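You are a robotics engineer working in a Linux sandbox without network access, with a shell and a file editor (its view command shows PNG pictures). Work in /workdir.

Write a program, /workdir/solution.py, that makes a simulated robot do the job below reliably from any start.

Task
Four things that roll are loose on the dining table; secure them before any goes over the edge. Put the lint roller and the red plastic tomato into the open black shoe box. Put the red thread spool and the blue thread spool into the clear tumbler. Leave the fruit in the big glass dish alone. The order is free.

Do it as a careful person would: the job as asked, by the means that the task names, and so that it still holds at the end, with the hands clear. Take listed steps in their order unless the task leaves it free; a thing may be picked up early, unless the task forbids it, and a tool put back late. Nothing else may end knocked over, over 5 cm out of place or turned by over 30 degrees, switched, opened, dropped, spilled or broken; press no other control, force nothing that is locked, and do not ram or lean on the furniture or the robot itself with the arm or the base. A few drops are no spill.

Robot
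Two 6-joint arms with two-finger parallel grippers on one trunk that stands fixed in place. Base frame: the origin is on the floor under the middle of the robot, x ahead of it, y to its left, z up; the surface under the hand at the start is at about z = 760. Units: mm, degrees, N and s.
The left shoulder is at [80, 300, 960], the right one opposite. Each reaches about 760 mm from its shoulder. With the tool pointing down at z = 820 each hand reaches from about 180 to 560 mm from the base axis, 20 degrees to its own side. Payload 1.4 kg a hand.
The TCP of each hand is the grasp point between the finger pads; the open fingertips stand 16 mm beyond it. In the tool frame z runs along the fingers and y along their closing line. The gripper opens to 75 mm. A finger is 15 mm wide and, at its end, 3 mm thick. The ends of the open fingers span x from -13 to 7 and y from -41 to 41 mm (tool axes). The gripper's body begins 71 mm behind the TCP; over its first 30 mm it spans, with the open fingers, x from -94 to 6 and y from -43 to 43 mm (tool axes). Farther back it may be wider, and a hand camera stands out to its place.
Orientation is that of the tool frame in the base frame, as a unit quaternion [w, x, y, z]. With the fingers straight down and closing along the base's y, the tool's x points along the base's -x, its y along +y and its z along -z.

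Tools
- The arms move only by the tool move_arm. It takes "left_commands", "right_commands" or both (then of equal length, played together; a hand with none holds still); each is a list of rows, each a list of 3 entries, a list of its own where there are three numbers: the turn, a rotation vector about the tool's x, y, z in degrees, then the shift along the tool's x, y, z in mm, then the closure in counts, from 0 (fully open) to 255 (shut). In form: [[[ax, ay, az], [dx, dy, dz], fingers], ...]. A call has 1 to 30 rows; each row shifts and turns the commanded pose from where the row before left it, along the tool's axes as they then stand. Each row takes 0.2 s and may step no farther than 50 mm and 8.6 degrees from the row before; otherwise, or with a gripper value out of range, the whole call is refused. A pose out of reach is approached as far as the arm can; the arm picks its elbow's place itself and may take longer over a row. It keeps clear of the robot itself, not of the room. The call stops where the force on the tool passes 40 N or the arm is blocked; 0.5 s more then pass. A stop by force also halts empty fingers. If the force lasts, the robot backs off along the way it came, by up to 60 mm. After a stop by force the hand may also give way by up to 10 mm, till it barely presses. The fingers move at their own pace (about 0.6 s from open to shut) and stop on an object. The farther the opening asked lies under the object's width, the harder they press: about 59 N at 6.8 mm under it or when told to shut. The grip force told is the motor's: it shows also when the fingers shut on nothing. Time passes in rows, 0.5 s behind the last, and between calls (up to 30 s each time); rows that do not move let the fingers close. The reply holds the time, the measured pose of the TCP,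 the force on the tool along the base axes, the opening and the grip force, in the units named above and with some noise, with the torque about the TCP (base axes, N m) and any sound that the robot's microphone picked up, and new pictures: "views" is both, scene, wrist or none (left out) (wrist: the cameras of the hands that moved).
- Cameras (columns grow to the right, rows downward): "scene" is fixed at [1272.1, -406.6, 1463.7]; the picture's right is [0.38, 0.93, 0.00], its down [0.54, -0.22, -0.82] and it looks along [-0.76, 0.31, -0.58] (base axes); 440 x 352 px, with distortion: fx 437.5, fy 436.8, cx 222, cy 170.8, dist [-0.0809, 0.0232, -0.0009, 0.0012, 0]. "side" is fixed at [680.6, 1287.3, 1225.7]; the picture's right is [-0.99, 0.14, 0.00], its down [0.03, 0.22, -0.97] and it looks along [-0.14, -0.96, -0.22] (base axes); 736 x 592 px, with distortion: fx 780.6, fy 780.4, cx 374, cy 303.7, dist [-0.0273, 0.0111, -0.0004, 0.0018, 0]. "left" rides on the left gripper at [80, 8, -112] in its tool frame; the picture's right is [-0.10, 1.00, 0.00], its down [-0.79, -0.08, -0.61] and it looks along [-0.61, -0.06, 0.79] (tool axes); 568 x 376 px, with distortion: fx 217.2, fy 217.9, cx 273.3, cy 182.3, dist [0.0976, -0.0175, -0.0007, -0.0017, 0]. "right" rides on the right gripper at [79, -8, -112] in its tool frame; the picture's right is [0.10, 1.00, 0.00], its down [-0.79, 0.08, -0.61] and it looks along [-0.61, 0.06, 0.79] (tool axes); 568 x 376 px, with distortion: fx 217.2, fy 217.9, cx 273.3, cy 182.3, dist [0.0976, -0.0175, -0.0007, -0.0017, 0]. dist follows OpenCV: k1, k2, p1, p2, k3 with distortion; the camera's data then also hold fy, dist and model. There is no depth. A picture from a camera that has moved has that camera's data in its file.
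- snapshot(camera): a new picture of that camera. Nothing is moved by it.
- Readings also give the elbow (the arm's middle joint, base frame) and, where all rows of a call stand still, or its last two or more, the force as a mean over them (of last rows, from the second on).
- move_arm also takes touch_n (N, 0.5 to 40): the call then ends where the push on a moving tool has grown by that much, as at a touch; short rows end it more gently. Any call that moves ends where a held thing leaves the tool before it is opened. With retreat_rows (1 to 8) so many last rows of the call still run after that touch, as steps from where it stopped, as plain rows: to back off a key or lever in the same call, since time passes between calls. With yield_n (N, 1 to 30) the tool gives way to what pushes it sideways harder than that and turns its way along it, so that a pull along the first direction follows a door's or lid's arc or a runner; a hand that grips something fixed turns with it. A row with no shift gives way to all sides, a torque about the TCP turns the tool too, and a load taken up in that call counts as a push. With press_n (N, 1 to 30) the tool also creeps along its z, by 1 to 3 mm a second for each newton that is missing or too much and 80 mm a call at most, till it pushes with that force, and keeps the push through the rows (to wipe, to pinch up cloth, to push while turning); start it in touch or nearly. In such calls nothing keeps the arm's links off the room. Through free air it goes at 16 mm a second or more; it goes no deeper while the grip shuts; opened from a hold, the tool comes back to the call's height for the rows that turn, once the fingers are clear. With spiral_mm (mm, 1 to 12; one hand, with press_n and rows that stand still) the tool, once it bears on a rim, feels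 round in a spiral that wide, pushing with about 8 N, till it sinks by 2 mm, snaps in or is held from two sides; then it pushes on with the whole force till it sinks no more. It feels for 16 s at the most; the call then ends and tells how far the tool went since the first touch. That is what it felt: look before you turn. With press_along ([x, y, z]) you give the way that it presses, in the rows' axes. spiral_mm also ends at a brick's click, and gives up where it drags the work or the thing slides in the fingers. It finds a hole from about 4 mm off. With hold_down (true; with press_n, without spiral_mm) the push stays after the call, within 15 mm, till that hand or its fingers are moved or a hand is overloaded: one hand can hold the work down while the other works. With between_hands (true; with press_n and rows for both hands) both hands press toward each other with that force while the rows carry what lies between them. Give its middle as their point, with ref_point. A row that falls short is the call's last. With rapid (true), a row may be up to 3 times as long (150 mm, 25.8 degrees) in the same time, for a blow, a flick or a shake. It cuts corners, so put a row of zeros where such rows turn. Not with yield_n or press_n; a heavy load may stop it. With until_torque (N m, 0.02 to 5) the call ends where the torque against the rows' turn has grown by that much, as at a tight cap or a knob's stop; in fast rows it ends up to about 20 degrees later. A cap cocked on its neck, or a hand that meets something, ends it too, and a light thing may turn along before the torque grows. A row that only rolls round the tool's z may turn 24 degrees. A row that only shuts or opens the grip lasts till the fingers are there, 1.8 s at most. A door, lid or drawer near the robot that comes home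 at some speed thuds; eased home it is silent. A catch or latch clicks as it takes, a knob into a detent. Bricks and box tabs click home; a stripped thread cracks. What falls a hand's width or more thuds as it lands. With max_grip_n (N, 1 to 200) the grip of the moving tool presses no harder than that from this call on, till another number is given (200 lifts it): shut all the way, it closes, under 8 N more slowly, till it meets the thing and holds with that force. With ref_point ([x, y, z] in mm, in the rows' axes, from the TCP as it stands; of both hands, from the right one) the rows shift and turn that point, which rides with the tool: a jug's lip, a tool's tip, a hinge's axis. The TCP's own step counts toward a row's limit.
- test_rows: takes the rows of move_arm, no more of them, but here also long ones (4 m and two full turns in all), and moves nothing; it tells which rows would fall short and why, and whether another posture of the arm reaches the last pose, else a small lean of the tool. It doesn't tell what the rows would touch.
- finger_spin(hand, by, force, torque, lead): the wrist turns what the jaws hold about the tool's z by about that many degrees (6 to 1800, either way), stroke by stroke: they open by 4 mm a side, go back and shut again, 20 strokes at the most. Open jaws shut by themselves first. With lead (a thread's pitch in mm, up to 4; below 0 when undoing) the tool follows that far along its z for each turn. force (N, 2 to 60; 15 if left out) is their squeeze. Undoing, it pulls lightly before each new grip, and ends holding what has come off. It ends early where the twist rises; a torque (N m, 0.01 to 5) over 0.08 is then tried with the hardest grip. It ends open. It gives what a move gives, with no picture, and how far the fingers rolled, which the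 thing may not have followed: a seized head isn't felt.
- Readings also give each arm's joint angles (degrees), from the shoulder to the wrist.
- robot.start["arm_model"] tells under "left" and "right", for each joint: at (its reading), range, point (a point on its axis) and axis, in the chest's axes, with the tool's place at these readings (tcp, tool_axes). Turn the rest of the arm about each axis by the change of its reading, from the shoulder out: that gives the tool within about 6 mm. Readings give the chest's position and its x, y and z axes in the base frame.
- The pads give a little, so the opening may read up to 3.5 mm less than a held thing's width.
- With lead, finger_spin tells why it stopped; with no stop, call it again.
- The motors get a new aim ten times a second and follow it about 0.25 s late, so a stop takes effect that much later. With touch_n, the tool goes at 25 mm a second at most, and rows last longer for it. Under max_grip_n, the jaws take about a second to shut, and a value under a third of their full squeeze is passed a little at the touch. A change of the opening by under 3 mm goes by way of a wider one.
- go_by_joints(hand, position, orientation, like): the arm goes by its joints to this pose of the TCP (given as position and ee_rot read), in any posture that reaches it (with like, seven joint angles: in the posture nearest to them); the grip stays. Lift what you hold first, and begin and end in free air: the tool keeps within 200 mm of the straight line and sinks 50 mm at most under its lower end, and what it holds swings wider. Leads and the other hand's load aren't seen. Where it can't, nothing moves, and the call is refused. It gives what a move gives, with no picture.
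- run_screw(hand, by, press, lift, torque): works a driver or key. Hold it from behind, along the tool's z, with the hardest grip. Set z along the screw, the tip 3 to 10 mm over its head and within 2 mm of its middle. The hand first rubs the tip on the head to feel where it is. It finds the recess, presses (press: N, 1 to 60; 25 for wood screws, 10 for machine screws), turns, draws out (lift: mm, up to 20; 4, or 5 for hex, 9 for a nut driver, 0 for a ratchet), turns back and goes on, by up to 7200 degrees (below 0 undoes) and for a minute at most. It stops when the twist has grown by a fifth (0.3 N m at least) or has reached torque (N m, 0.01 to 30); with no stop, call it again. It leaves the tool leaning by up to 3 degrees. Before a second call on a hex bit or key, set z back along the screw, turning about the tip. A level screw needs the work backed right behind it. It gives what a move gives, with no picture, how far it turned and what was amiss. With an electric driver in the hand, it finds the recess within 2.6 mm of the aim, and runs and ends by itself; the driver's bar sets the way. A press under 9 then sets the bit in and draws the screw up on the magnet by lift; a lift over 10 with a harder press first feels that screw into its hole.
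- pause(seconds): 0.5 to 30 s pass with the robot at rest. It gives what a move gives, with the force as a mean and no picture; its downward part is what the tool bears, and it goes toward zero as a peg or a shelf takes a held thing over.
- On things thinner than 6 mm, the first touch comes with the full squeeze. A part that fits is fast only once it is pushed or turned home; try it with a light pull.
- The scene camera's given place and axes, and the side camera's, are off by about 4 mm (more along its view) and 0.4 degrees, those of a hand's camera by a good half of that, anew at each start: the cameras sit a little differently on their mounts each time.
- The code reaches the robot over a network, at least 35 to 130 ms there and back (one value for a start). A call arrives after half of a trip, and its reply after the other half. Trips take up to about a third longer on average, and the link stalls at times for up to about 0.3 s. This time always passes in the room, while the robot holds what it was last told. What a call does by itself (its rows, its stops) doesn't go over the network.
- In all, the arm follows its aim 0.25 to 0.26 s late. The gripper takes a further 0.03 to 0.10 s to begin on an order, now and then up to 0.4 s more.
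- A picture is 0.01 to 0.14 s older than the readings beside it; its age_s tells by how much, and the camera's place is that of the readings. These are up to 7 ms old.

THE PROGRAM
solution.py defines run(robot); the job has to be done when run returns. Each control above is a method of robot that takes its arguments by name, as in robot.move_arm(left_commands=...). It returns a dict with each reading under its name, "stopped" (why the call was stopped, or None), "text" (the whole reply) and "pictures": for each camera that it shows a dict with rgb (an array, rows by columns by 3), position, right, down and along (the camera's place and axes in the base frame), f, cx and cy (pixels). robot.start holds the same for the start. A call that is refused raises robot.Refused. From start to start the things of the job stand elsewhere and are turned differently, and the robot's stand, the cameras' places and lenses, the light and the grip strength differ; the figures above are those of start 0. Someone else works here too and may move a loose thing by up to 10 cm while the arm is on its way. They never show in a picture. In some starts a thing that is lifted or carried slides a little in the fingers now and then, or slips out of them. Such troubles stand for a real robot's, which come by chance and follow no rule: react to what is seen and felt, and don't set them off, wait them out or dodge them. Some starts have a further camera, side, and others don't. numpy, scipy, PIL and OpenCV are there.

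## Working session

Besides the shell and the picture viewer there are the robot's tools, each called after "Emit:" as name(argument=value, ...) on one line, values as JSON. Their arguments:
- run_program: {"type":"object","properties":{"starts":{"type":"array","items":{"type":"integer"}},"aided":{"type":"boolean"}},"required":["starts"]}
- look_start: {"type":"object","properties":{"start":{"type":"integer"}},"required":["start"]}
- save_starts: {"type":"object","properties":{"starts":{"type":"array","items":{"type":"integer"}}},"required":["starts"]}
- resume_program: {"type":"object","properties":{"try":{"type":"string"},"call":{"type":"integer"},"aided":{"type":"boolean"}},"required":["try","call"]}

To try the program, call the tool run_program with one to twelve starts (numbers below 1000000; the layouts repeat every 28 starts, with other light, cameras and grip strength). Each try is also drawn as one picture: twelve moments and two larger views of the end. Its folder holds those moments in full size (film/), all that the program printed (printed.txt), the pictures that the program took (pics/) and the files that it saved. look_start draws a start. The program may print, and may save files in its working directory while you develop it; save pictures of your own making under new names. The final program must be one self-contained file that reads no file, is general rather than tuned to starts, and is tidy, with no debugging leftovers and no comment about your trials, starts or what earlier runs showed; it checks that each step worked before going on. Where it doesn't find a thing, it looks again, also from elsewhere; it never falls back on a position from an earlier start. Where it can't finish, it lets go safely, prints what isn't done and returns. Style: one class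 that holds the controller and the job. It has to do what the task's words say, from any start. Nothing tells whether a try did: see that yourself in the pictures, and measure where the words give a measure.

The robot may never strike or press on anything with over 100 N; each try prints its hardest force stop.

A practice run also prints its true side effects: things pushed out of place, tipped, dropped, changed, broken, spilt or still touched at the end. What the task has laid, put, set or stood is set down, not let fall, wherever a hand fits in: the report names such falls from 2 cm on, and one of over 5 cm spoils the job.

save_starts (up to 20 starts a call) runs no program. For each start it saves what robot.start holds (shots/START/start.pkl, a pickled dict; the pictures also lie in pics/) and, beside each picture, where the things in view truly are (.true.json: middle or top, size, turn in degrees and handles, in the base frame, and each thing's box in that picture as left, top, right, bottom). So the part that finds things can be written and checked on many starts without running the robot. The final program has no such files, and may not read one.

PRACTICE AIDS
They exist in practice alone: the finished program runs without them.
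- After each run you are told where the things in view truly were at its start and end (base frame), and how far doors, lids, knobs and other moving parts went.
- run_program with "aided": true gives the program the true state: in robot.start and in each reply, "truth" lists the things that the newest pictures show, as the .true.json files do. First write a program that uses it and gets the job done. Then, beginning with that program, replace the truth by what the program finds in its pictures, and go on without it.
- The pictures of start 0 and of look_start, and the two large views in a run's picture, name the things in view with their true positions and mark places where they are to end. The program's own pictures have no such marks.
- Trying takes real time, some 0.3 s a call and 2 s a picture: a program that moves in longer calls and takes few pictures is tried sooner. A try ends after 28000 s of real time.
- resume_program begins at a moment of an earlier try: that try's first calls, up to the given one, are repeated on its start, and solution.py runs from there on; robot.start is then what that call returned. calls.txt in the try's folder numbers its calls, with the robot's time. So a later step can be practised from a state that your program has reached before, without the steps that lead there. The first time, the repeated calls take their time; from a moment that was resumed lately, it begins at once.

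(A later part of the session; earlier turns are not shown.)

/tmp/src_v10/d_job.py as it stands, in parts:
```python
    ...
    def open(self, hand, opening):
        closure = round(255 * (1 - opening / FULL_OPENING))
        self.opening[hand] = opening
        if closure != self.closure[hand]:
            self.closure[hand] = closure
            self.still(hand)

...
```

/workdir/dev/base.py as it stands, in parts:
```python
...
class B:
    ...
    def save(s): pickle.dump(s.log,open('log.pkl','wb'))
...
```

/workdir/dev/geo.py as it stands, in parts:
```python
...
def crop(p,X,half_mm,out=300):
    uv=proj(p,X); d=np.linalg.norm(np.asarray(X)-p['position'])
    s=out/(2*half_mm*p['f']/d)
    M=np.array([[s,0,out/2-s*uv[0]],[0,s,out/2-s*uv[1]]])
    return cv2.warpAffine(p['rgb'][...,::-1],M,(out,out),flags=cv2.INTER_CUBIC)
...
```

```bash
cd /workdir && for s in 813 6412 250118; do echo "== $s"; ls runs/017_start$s; ls runs/017_start$s/pics | head -80 | tr '\n' ' '; echo; wc -l runs/017_start$s/calls.txt; done; cut -c1-220 runs/017_start813/calls.txt
```

```text
== 813
calls.txt
film
film.png
pics
printed.txt
solution.py
000_left.json 000_left.png 000_right.json 000_right.png 000_scene.json 000_scene.png 000_side.json 000_side.png 001_scene.json 001_scene.png 003_left.json 003_left.png 005_scene.json 005_scene.png 007_right.json 007_right.png 012_scene.json 012_scene.png 013_right.json 013_right.png 015_right.json 015_right.png 018_right.json 018_right.png 029_right.json 029_right.png 032_right.json 032_right.png 033_scene.json 033_scene.png 036_right.json 036_right.png 043_right.json 043_right.png 044_scene.json 044_scene.png 046_right.json 046_right.png 051_scene.json 051_scene.png 052_right.json 052_right.png 059_right.json 059_right.png 066_right.json 066_right.png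 077_right.json 077_right.png 080_right.json 080_right.png 081_scene.json 081_scene.png 084_right.json 084_right.png 090_right.json 090_right.png 094_scene.json 094_scene.png 095_left.json 095_left.png 097_left.json 097_left.png 099_left.json 099_left.png 104_left.json 104_left.png 107_left.json 107_left.png 108_scene.json 108_scene.png 111_left.json 111_left.png 118_left.json 118_left.png 122_scene.json 122_scene.png 123_left.json 123_left.png 125_left.json 125_left.png 
162 runs/017_start813/calls.txt
== 6412
calls.txt
film
film.png
pics
printed.txt
solution.py
000_left.json 000_left.png 000_right.json 000_right.png 000_scene.json 000_scene.png 000_side.json 000_side.png 001_scene.json 001_scene.png 003_left.json 003_left.png 005_scene.json 005_scene.png 007_right.json 007_right.png 009_scene.json 009_scene.png 011_right.json 011_right.png 016_scene.json 016_scene.png 017_right.json 017_right.png 019_right.json 019_right.png 022_scene.json 022_scene.png 024_right.json 024_right.png 027_scene.json 027_scene.png 028_right.json 028_right.png 031_right.json 031_right.png 034_right.json 034_right.png 039_right.json 039_right.png 042_right.json 042_right.png 043_scene.json 043_scene.png 050_right.json 050_right.png 056_right.json 056_right.png 057_scene.json 057_scene.png 059_right.json 059_right.png 064_scene.json 064_scene.png 065_right.json 065_right.png 067_right.json 067_right.png 072_right.json 072_right.png 077_right.json 077_right.png 080_right.json 080_right.png 081_scene.json 081_scene.png 084_right.json 084_right.png 090_right.json 090_right.png 094_scene.json 094_scene.png 095_left.json 095_left.png 097_left.json 097_left.png 101_left.json 101_left.png 105_left.json 105_left.png 
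143 runs/017_start6412/calls.txt
== 250118
calls.txt
film
film.png
pics
printed.txt
solution.py
000_left.json 000_left.png 000_right.json 000_right.png 000_scene.json 000_scene.png 000_side.json 000_side.png 001_scene.json 001_scene.png 003_left.json 003_left.png 006_left.json 006_left.png 007_scene.json 007_scene.png 009_right.json 009_right.png 010_scene.json 010_scene.png 012_left.json 012_left.png 017_scene.json 017_scene.png 018_right.json 018_right.png 020_right.json 020_right.png 023_right.json 023_right.png 027_right.json 027_right.png 031_right.json 031_right.png 032_scene.json 032_scene.png 035_right.json 035_right.png 042_right.json 042_right.png 043_scene.json 043_scene.png 045_right.json 045_right.png 050_scene.json 050_scene.png 051_right.json 051_right.png 057_right.json 057_right.png 060_right.json 060_right.png 066_scene.json 066_scene.png 068_right.json 068_right.png 071_right.json 071_right.png 075_scene.json 075_scene.png 076_right.json 076_right.png 078_right.json 078_right.png 081_right.json 081_right.png 085_right.json 085_right.png 088_right.json 088_right.png 089_scene.json 089_scene.png 092_right.json 092_right.png 098_right.json 098_right.png 099_scene.json 099_scene.png 101_right.json 101_right.png 
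139 runs/017_start250118/calls.txt
1 6.7 s snapshot
2 11.4 s move_arm
3 12.2 s move_arm
4 13.2 s snapshot
5 16.7 s move_arm
6 17.6 s move_arm
7 26.3 s move_arm
8 27.3 s move_arm
9 31.1 s move_arm
10 31.2 s snapshot
11 33.0 s move_arm
12 35.5 s move_arm
13 36.3 s move_arm
14 38.9 s move_arm
15 39.7 s move_arm
16 41.1 s move_arm
17 42.1 s move_arm
18 43.1 s move_arm
19 44.2 s move_arm
20 45.2 s move_arm
21 46.3 s move_arm
22 47.1 s move_arm
23 48.7 s move_arm
24 49.6 s move_arm
25 57.1 s move_arm
26 57.9 s move_arm
27 58.4 s snapshot
28 61.2 s move_arm
29 63.0 s move_arm
30 63.9 s move_arm
31 65.9 s move_arm
32 66.9 s move_arm
33 67.8 s move_arm
34 69.6 s move_arm
35 70.5 s move_arm
36 71.3 s snapshot
37 74.7 s move_arm
38 75.5 s move_arm
39 82.4 s move_arm
40 87.6 s move_arm
41 87.7 s snapshot
42 89.8 s move_arm
43 92.8 s move_arm
44 93.8 s move_arm
45 94.9 s move_arm
46 95.9 s move_arm
47 96.9 s move_arm
48 97.8 s move_arm
49 100.5 s move_arm
50 101.5 s move_arm
51 102.7 s move_arm
52 103.7 s move_arm
53 104.7 s move_arm
54 105.6 s move_arm
55 107.1 s move_arm
56 108.2 s move_arm
57 109.2 s move_arm
58 110.2 s move_arm
59 111.3 s move_arm
60 112.3 s move_arm
61 113.1 s move_arm
62 114.7 s move_arm
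63 115.5 s move_arm
64 120.9 s move_arm
65 121.7 s move_arm
66 122.3 s snapshot
67 125.1 s move_arm
68 127.0 s move_arm
69 127.8 s move_arm
70 129.9 s move_arm
71 131.0 s move_arm
72 131.8 s move_arm
73 133.5 s move_arm
74 134.3 s move_arm
75 147.7 s move_arm
76 151.7 s move_arm
77 151.8 s snapshot
78 153.8 s move_arm
79 156.4 s move_arm
80 157.2 s move_arm
81 159.7 s move_arm
82 160.5 s move_arm
83 162.3 s move_arm
84 163.2 s move_arm
85 165.0 s move_arm
86 165.9 s move_arm
87 171.3 s move_arm
88 172.2 s move_arm
89 173.2 s snapshot
90 175.9 s move_arm
91 178.6 s move_arm
92 179.4 s move_arm
93 182.0 s move_arm
94 183.0 s move_arm
95 184.1 s move_arm
96 185.1 s move_arm
97 187.6 s move_arm
98 188.4 s move_arm
99 194.6 s move_arm
100 200.2 s move_arm
101 200.3 s snapshot
102 202.4 s move_arm
103 205.4 s move_arm
104 206.3 s move_arm
105 209.5 s move_arm
106 210.6 s move_arm
107 211.6 s move_arm
108 212.4 s move_arm
109 214.7 s move_arm
110 215.5 s move_arm
111 217.3 s move_arm
112 218.2 s move_arm
113 227.0 s move_arm
114 227.8 s move_arm
115 229.1 s snapshot
116 231.7 s move_arm
117 234.8 s move_arm
118 237.0 s move_arm
119 239.5 s move_arm
120 240.3 s move_arm
121 241.6 s snapshot
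122 244.5 s move_arm
123 247.3 s move_arm
124 249.8 s move_arm
125 256.2 s move_arm
126 258.6 s move_arm
127 259.7 s move_arm
128 260.6 s move_arm
129 262.6 s move_arm
130 262.7 s snapshot
131 267.7 s move_arm
132 268.5 s move_arm
133 277.1 s move_arm
134 277.2 s snapshot
135 279.3 s move_arm
136 282.1 s move_arm
137 283.1 s move_arm
138 284.1 s move_arm
139 285.1 s move_arm
140 286.2 s move_arm
141 287.0 s move_arm
142 290.1 s move_arm
143 290.9 s move_arm
144 293.1 s move_arm
145 293.9 s move_arm
146 295.8 s move_arm
147 296.6 s move_arm
148 303.2 s move_arm
149 304.0 s move_arm
150 305.5 s snapshot
151 308.2 s move_arm
152 311.3 s move_arm
153 312.2 s move_arm
154 314.9 s move_arm
155 315.9 s move_arm
156 316.8 s move_arm
157 319.4 s move_arm
158 320.2 s move_arm
159 320.7 s snapshot
160 325.4 s move_arm
161 326.3 s move_arm
162 330.2 s move_arm
```

```bash
cd /workdir && grep -n "held up" -B32 -A12 solution.py
```

```text
1463-            self.send(hand, rows[first:first + 30])
1464-
1465-    def follow(self, hand, way, pace):
1466-        """Move along a way of joints at pace mm a row, leading each joint by its friction."""
1467-        way = between(np.vstack([self.joints(hand), way]), [4] * len(way))
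1468-        side, aims = np.zeros(6), [joints_for(hand, self.command[hand])]
1469-        for q, step in zip(way[1:], np.diff(way, axis=0)):
1470-            side = np.clip(side + step / 0.3, -1, 1)
1471-            aims.append(q - self.joint_error(hand, self.state) + JOINT_LAG * side)
1472-        aims = np.array(aims)
1473-        aims[1:] -= self.sag(hand, way[1:])
1474-        aims[1:, 2] = np.maximum(aims[1:, 2], STRAIGHTEST_ELBOW)
1475-        poses = forward(hand, aims)[0]
1476-        steps = difference(poses[1:], poses[:-1])
1477-        lengths = np.maximum(np.linalg.norm(steps[:, :3], axis=1) / pace,
1478-                             np.linalg.norm(steps[:, 3:], axis=1) / min(7.0, pace / 3))
1479-        passed = np.append(0, np.cumsum(lengths + 1e-6))
1480-        count = int(passed[-1]) + 1
1481-        times = np.convolve(np.r_[0, np.arange(count + 1), count] / count, [0.5, 0.5], "valid")[1:]
1482-        self.let_play(hand, np.linalg.norm(steps * [1, 1, 1, 2, 2, 2], axis=1).sum())
1483-        self.aim(hand, np.stack([np.interp(times * passed[-1], passed, joint)
1484-                                 for joint in aims.T], 1))
1485-
1486-    def settle(self, hand, goal, tolerance):
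1487-        """Correct what friction has left of the way to the goal."""
1488-        for _ in range(5):
1489-            miss = difference(self.tool(hand), forward(hand, goal)[0])
1490-            if np.linalg.norm(miss[:3]) < tolerance and np.linalg.norm(miss[3:]) < 1.5:
1491-                return
1492-            if np.linalg.norm(miss[:3]) > 25:
1493-                if self.holds(hand):
1494-                    self.caution[self.held.name] = min(self.caution[self.held.name] + 2, 6)
1495:                raise Hitch("the arm is held up")
1496-            steps = np.outer([0.5, 1], np.clip(goal - self.joints(hand), -0.8, 0.8))
1497-            aims = joints_for(hand, self.command[hand]) + steps
1498-            aims[:, 2] = np.maximum(aims[:, 2], STRAIGHTEST_ELBOW)
1499-            self.aim(hand, aims)
1500-
1501-    def travel(self, hand, goal):
1502-        """Go through free air, where a wide miss shows that the robot has cut a command short."""
1503-        self.follow(hand, self.route(hand, goal)[1:], CARRY if self.held else FAST)
1504-        miss = difference(self.tool(hand), forward(hand, goal)[0])
1505-        if np.linalg.norm(miss * [1, 1, 1, 4, 4, 4]) > 15:
1506-            self.command[hand] = nudge(self.command[hand], miss)
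1507-            self.follow(hand, goal[None], SLOW)
```

View /workdir/runs/017_start813/film.png

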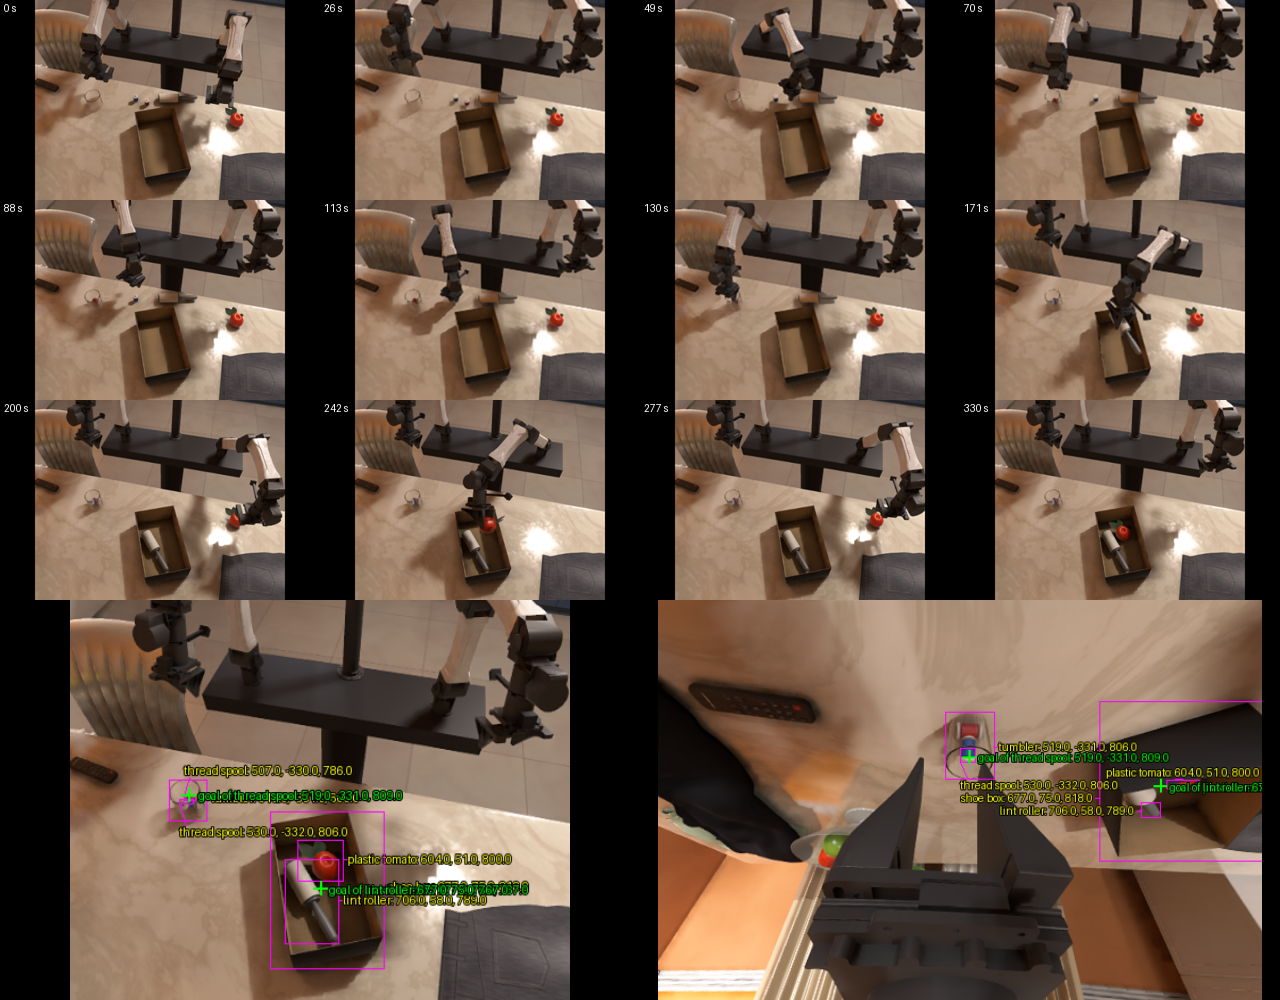

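View /workdir/runs/017_start6412/film.png

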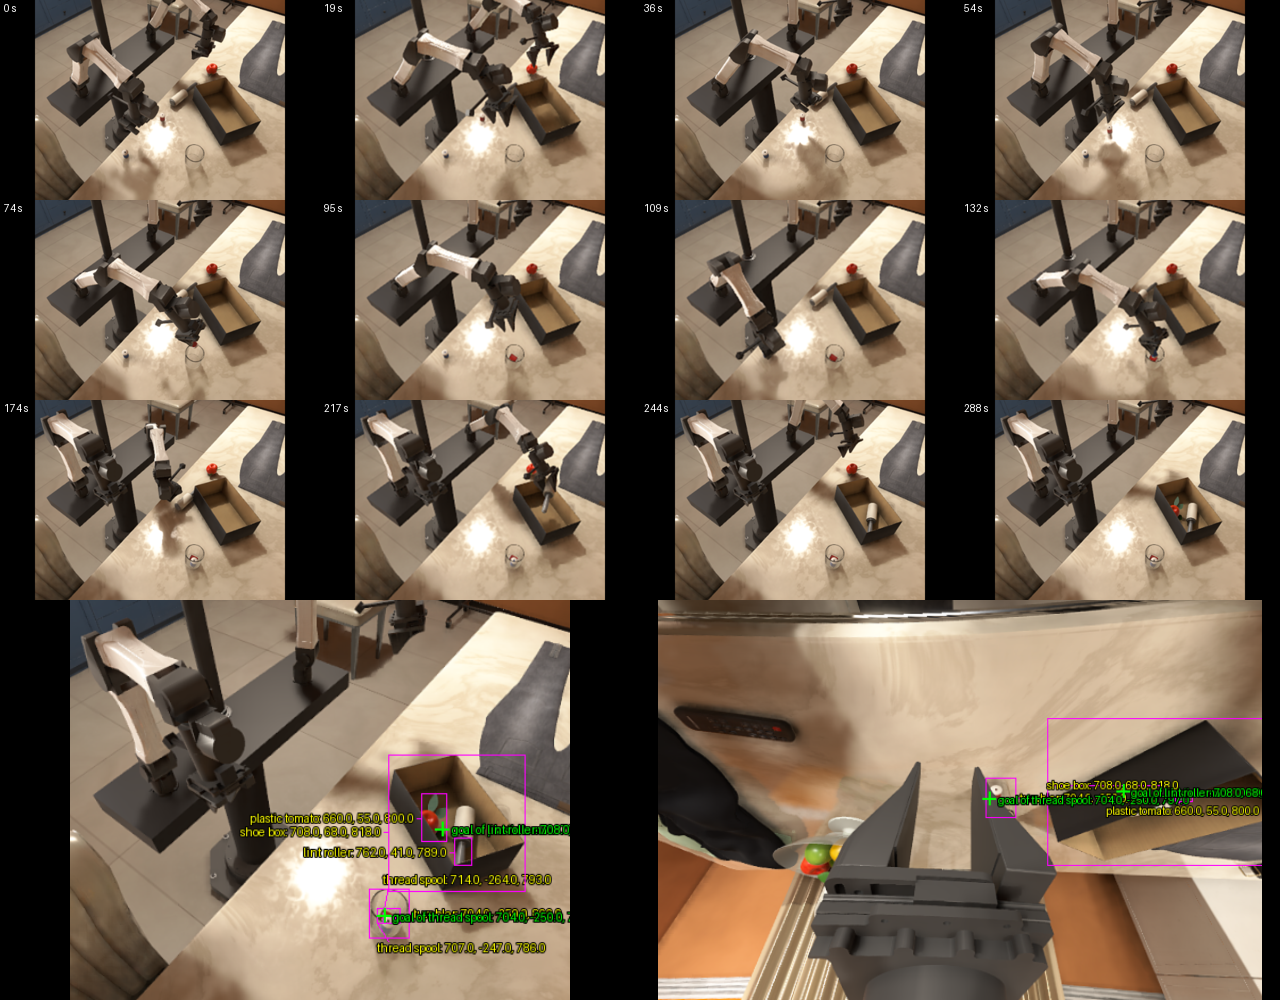

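View /workdir/runs/017_start250118/film.png

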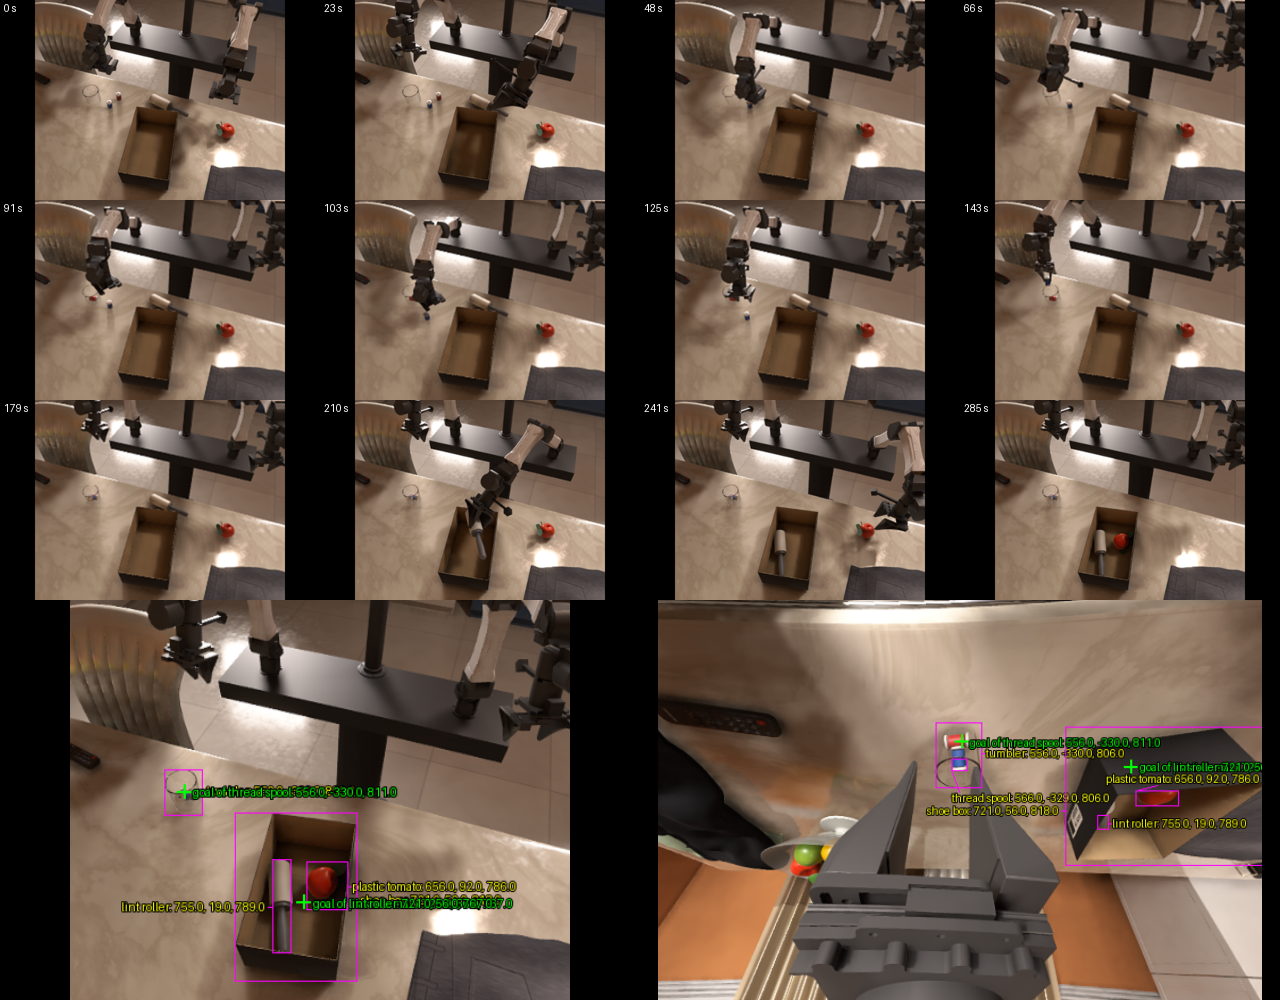

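```bash
cd /workdir && python3 - <<'E'
from PIL import Image, ImageDraw
import glob, os
ss=[2004,31577,48211,5659,77010,903,120445,9338,41263]
W=Image.new("RGB",(3*560,3*448))
for i,s in enumerate(ss):
    fs=sorted(glob.glob(f"runs/017_start{s}/film/*"))
    if i==0: print([os.path.basename(f) for f in fs])
    pics=[f for f in fs if f.endswith('.png') or f.endswith('.jpg')]
    im=Image.open(f"runs/017_start{s}/film.png").convert("RGB").crop((70,600,570,1000)).resize((560,448))
    ImageDraw.Draw(im).text((4,4),str(s),fill="white")
    W.paste(im,((i%3)*560,(i//3)*448))
W.save("/tmp/ends017.png")
fs=sorted(glob.glob("runs/017_start6412/pics/*.png"))
fs=[f for f in fs if int(os.path.basename(f)[:3])>=94]
print([os.path.basename(f) for f in fs])
n=len(fs); cols=6
W=Image.new("RGB",(cols*300,((n+cols-1)//cols)*210))
for i,f in enumerate(fs):
    im=Image.open(f).convert("RGB").resize((300,210))
    ImageDraw.Draw(im).text((4,4),os.path.basename(f),fill="yellow")
    W.paste(im,((i%cols)*300,(i//cols)*210))
W.save("/tmp/m6412.png")
E
sed -n 75,143p runs/017_start6412/calls.txt | tr '\n' ';'
```

```text
['00_0s.png', '01_16s.png', '02_35s.png', '03_54s.png', '04_66s.png', '05_86s.png', '06_104s.png', '07_117s.png', '08_169s.png', '09_189s.png', '10_216s.png', '11_250s.png']
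['094_scene.png', '095_left.png', '097_left.png', '101_left.png', '105_left.png', '107_scene.png', '109_left.png', '113_scene.png', '114_left.png', '116_left.png', '118_left.png', '123_left.png', '127_left.png', '128_scene.png', '131_left.png', '138_left.png', '141_scene.png', '142_left.png', '146_left.png', '148_left.png', '154_left.png', '156_left.png', '157_scene.png', '160_left.png', '165_left.png']
75 152.2 s move_arm;76 156.9 s move_arm;77 157.1 s snapshot;78 158.7 s move_arm;79 161.4 s move_arm;80 162.2 s move_arm;81 165.0 s move_arm;82 166.0 s move_arm;83 166.8 s move_arm;84 168.7 s move_arm;85 169.5 s move_arm;86 171.3 s move_arm;87 172.5 s move_arm;88 173.5 s move_arm;89 173.6 s snapshot;90 177.9 s move_arm;91 178.7 s move_arm;92 192.6 s move_arm;93 194.0 s move_arm;94 194.1 s snapshot;95 195.5 s move_arm;96 198.2 s move_arm;97 199.1 s move_arm;98 201.8 s move_arm;99 202.6 s move_arm;100 204.6 s move_arm;101 205.4 s move_arm;102 207.2 s move_arm;103 208.0 s move_arm;104 217.0 s move_arm;105 217.8 s move_arm;106 218.6 s move_arm;107 219.4 s snapshot;108 221.5 s move_arm;109 224.3 s move_arm;110 225.1 s move_arm;111 227.7 s move_arm;112 228.7 s move_arm;113 229.7 s move_arm;114 230.5 s move_arm;115 233.1 s move_arm;116 233.9 s move_arm;117 239.7 s move_arm;118 244.1 s move_arm;119 244.2 s snapshot;120 245.6 s move_arm;121 249.0 s move_arm;122 250.1 s move_arm;123 251.1 s move_arm;124 251.9 s move_arm;125 255.0 s move_arm;126 255.8 s move_arm;127 257.4 s move_arm;128 259.1 s move_arm;129 259.9 s move_arm;130 261.5 s move_arm;131 262.3 s move_arm;132 269.0 s move_arm;133 269.8 s move_arm;134 271.0 s snapshot;135 273.2 s move_arm;136 276.0 s move_arm;137 276.8 s move_arm;138 279.4 s move_arm;139 280.3 s move_arm;140 281.1 s move_arm;141 283.7 s move_arm;142 284.5 s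 move_arm;143 288.3 s move_arm;
```

View /tmp/ends017.png

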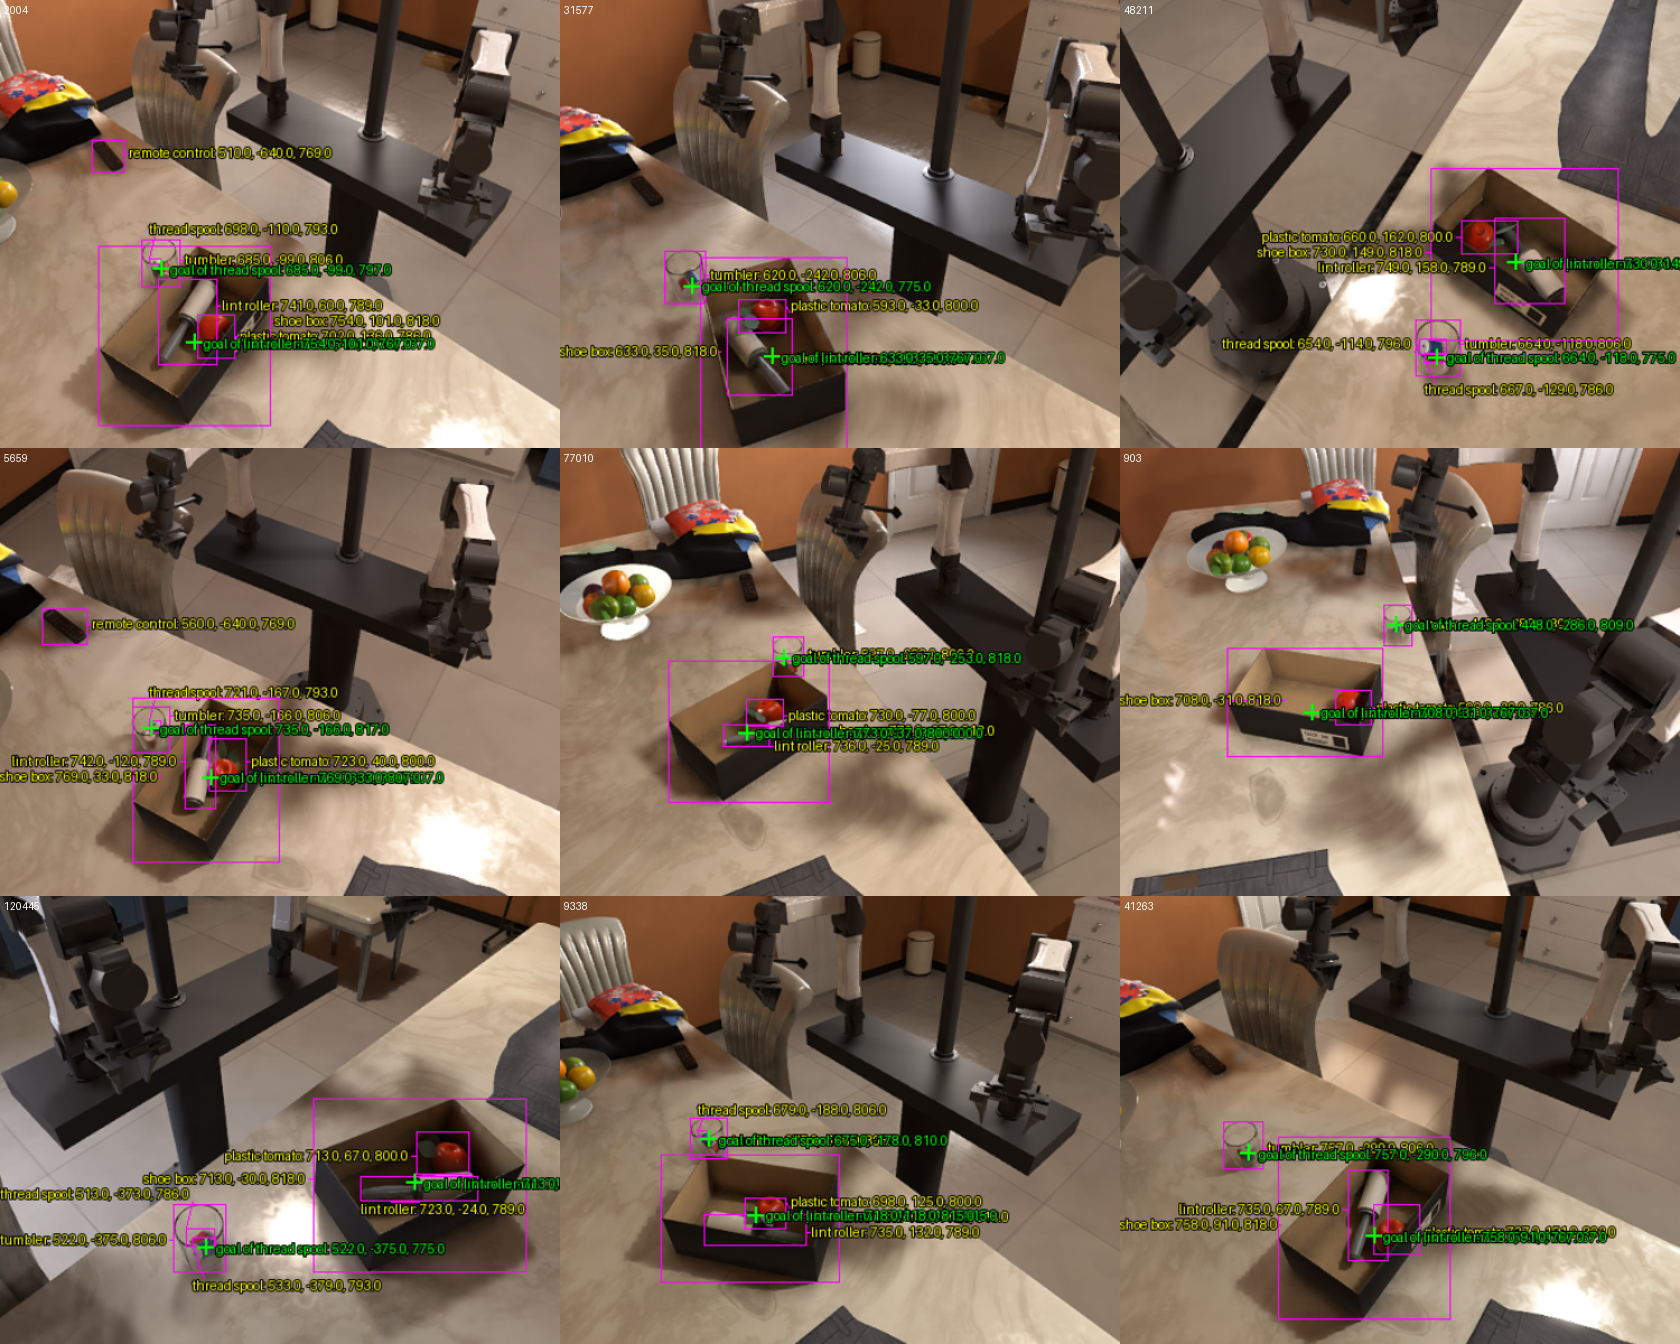

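View /tmp/m6412.png

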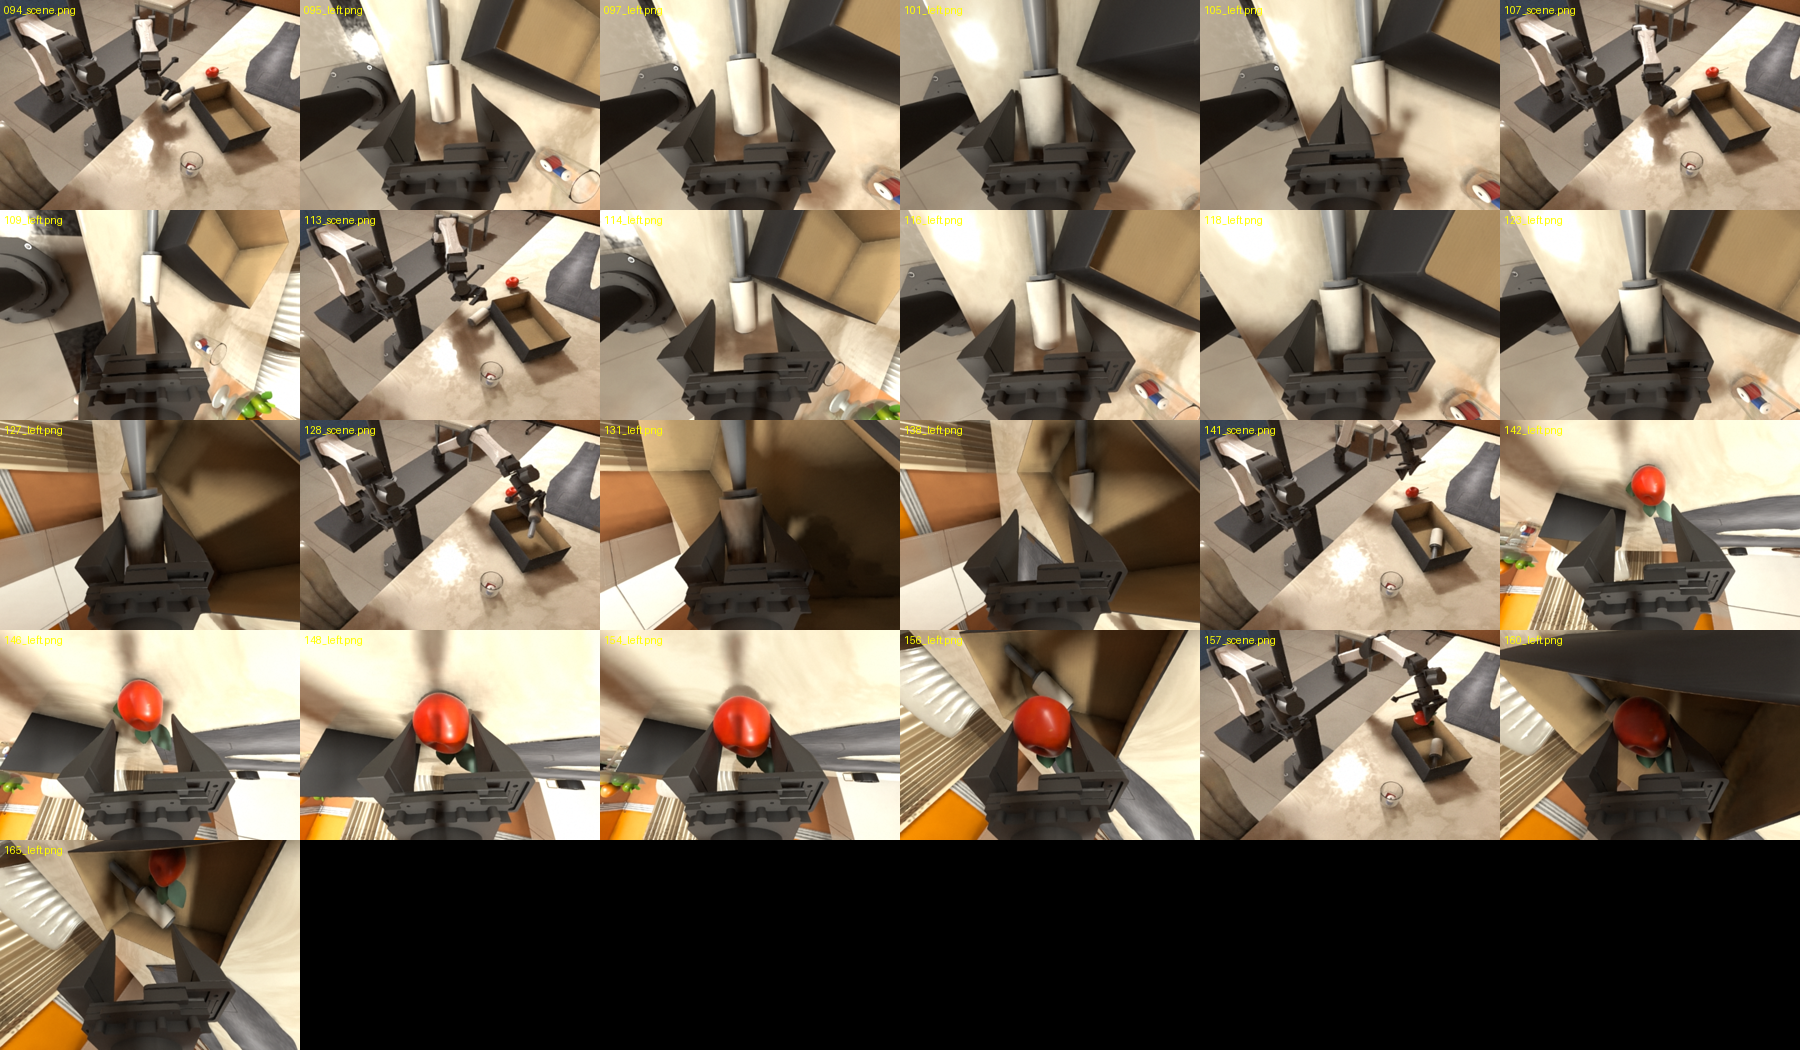

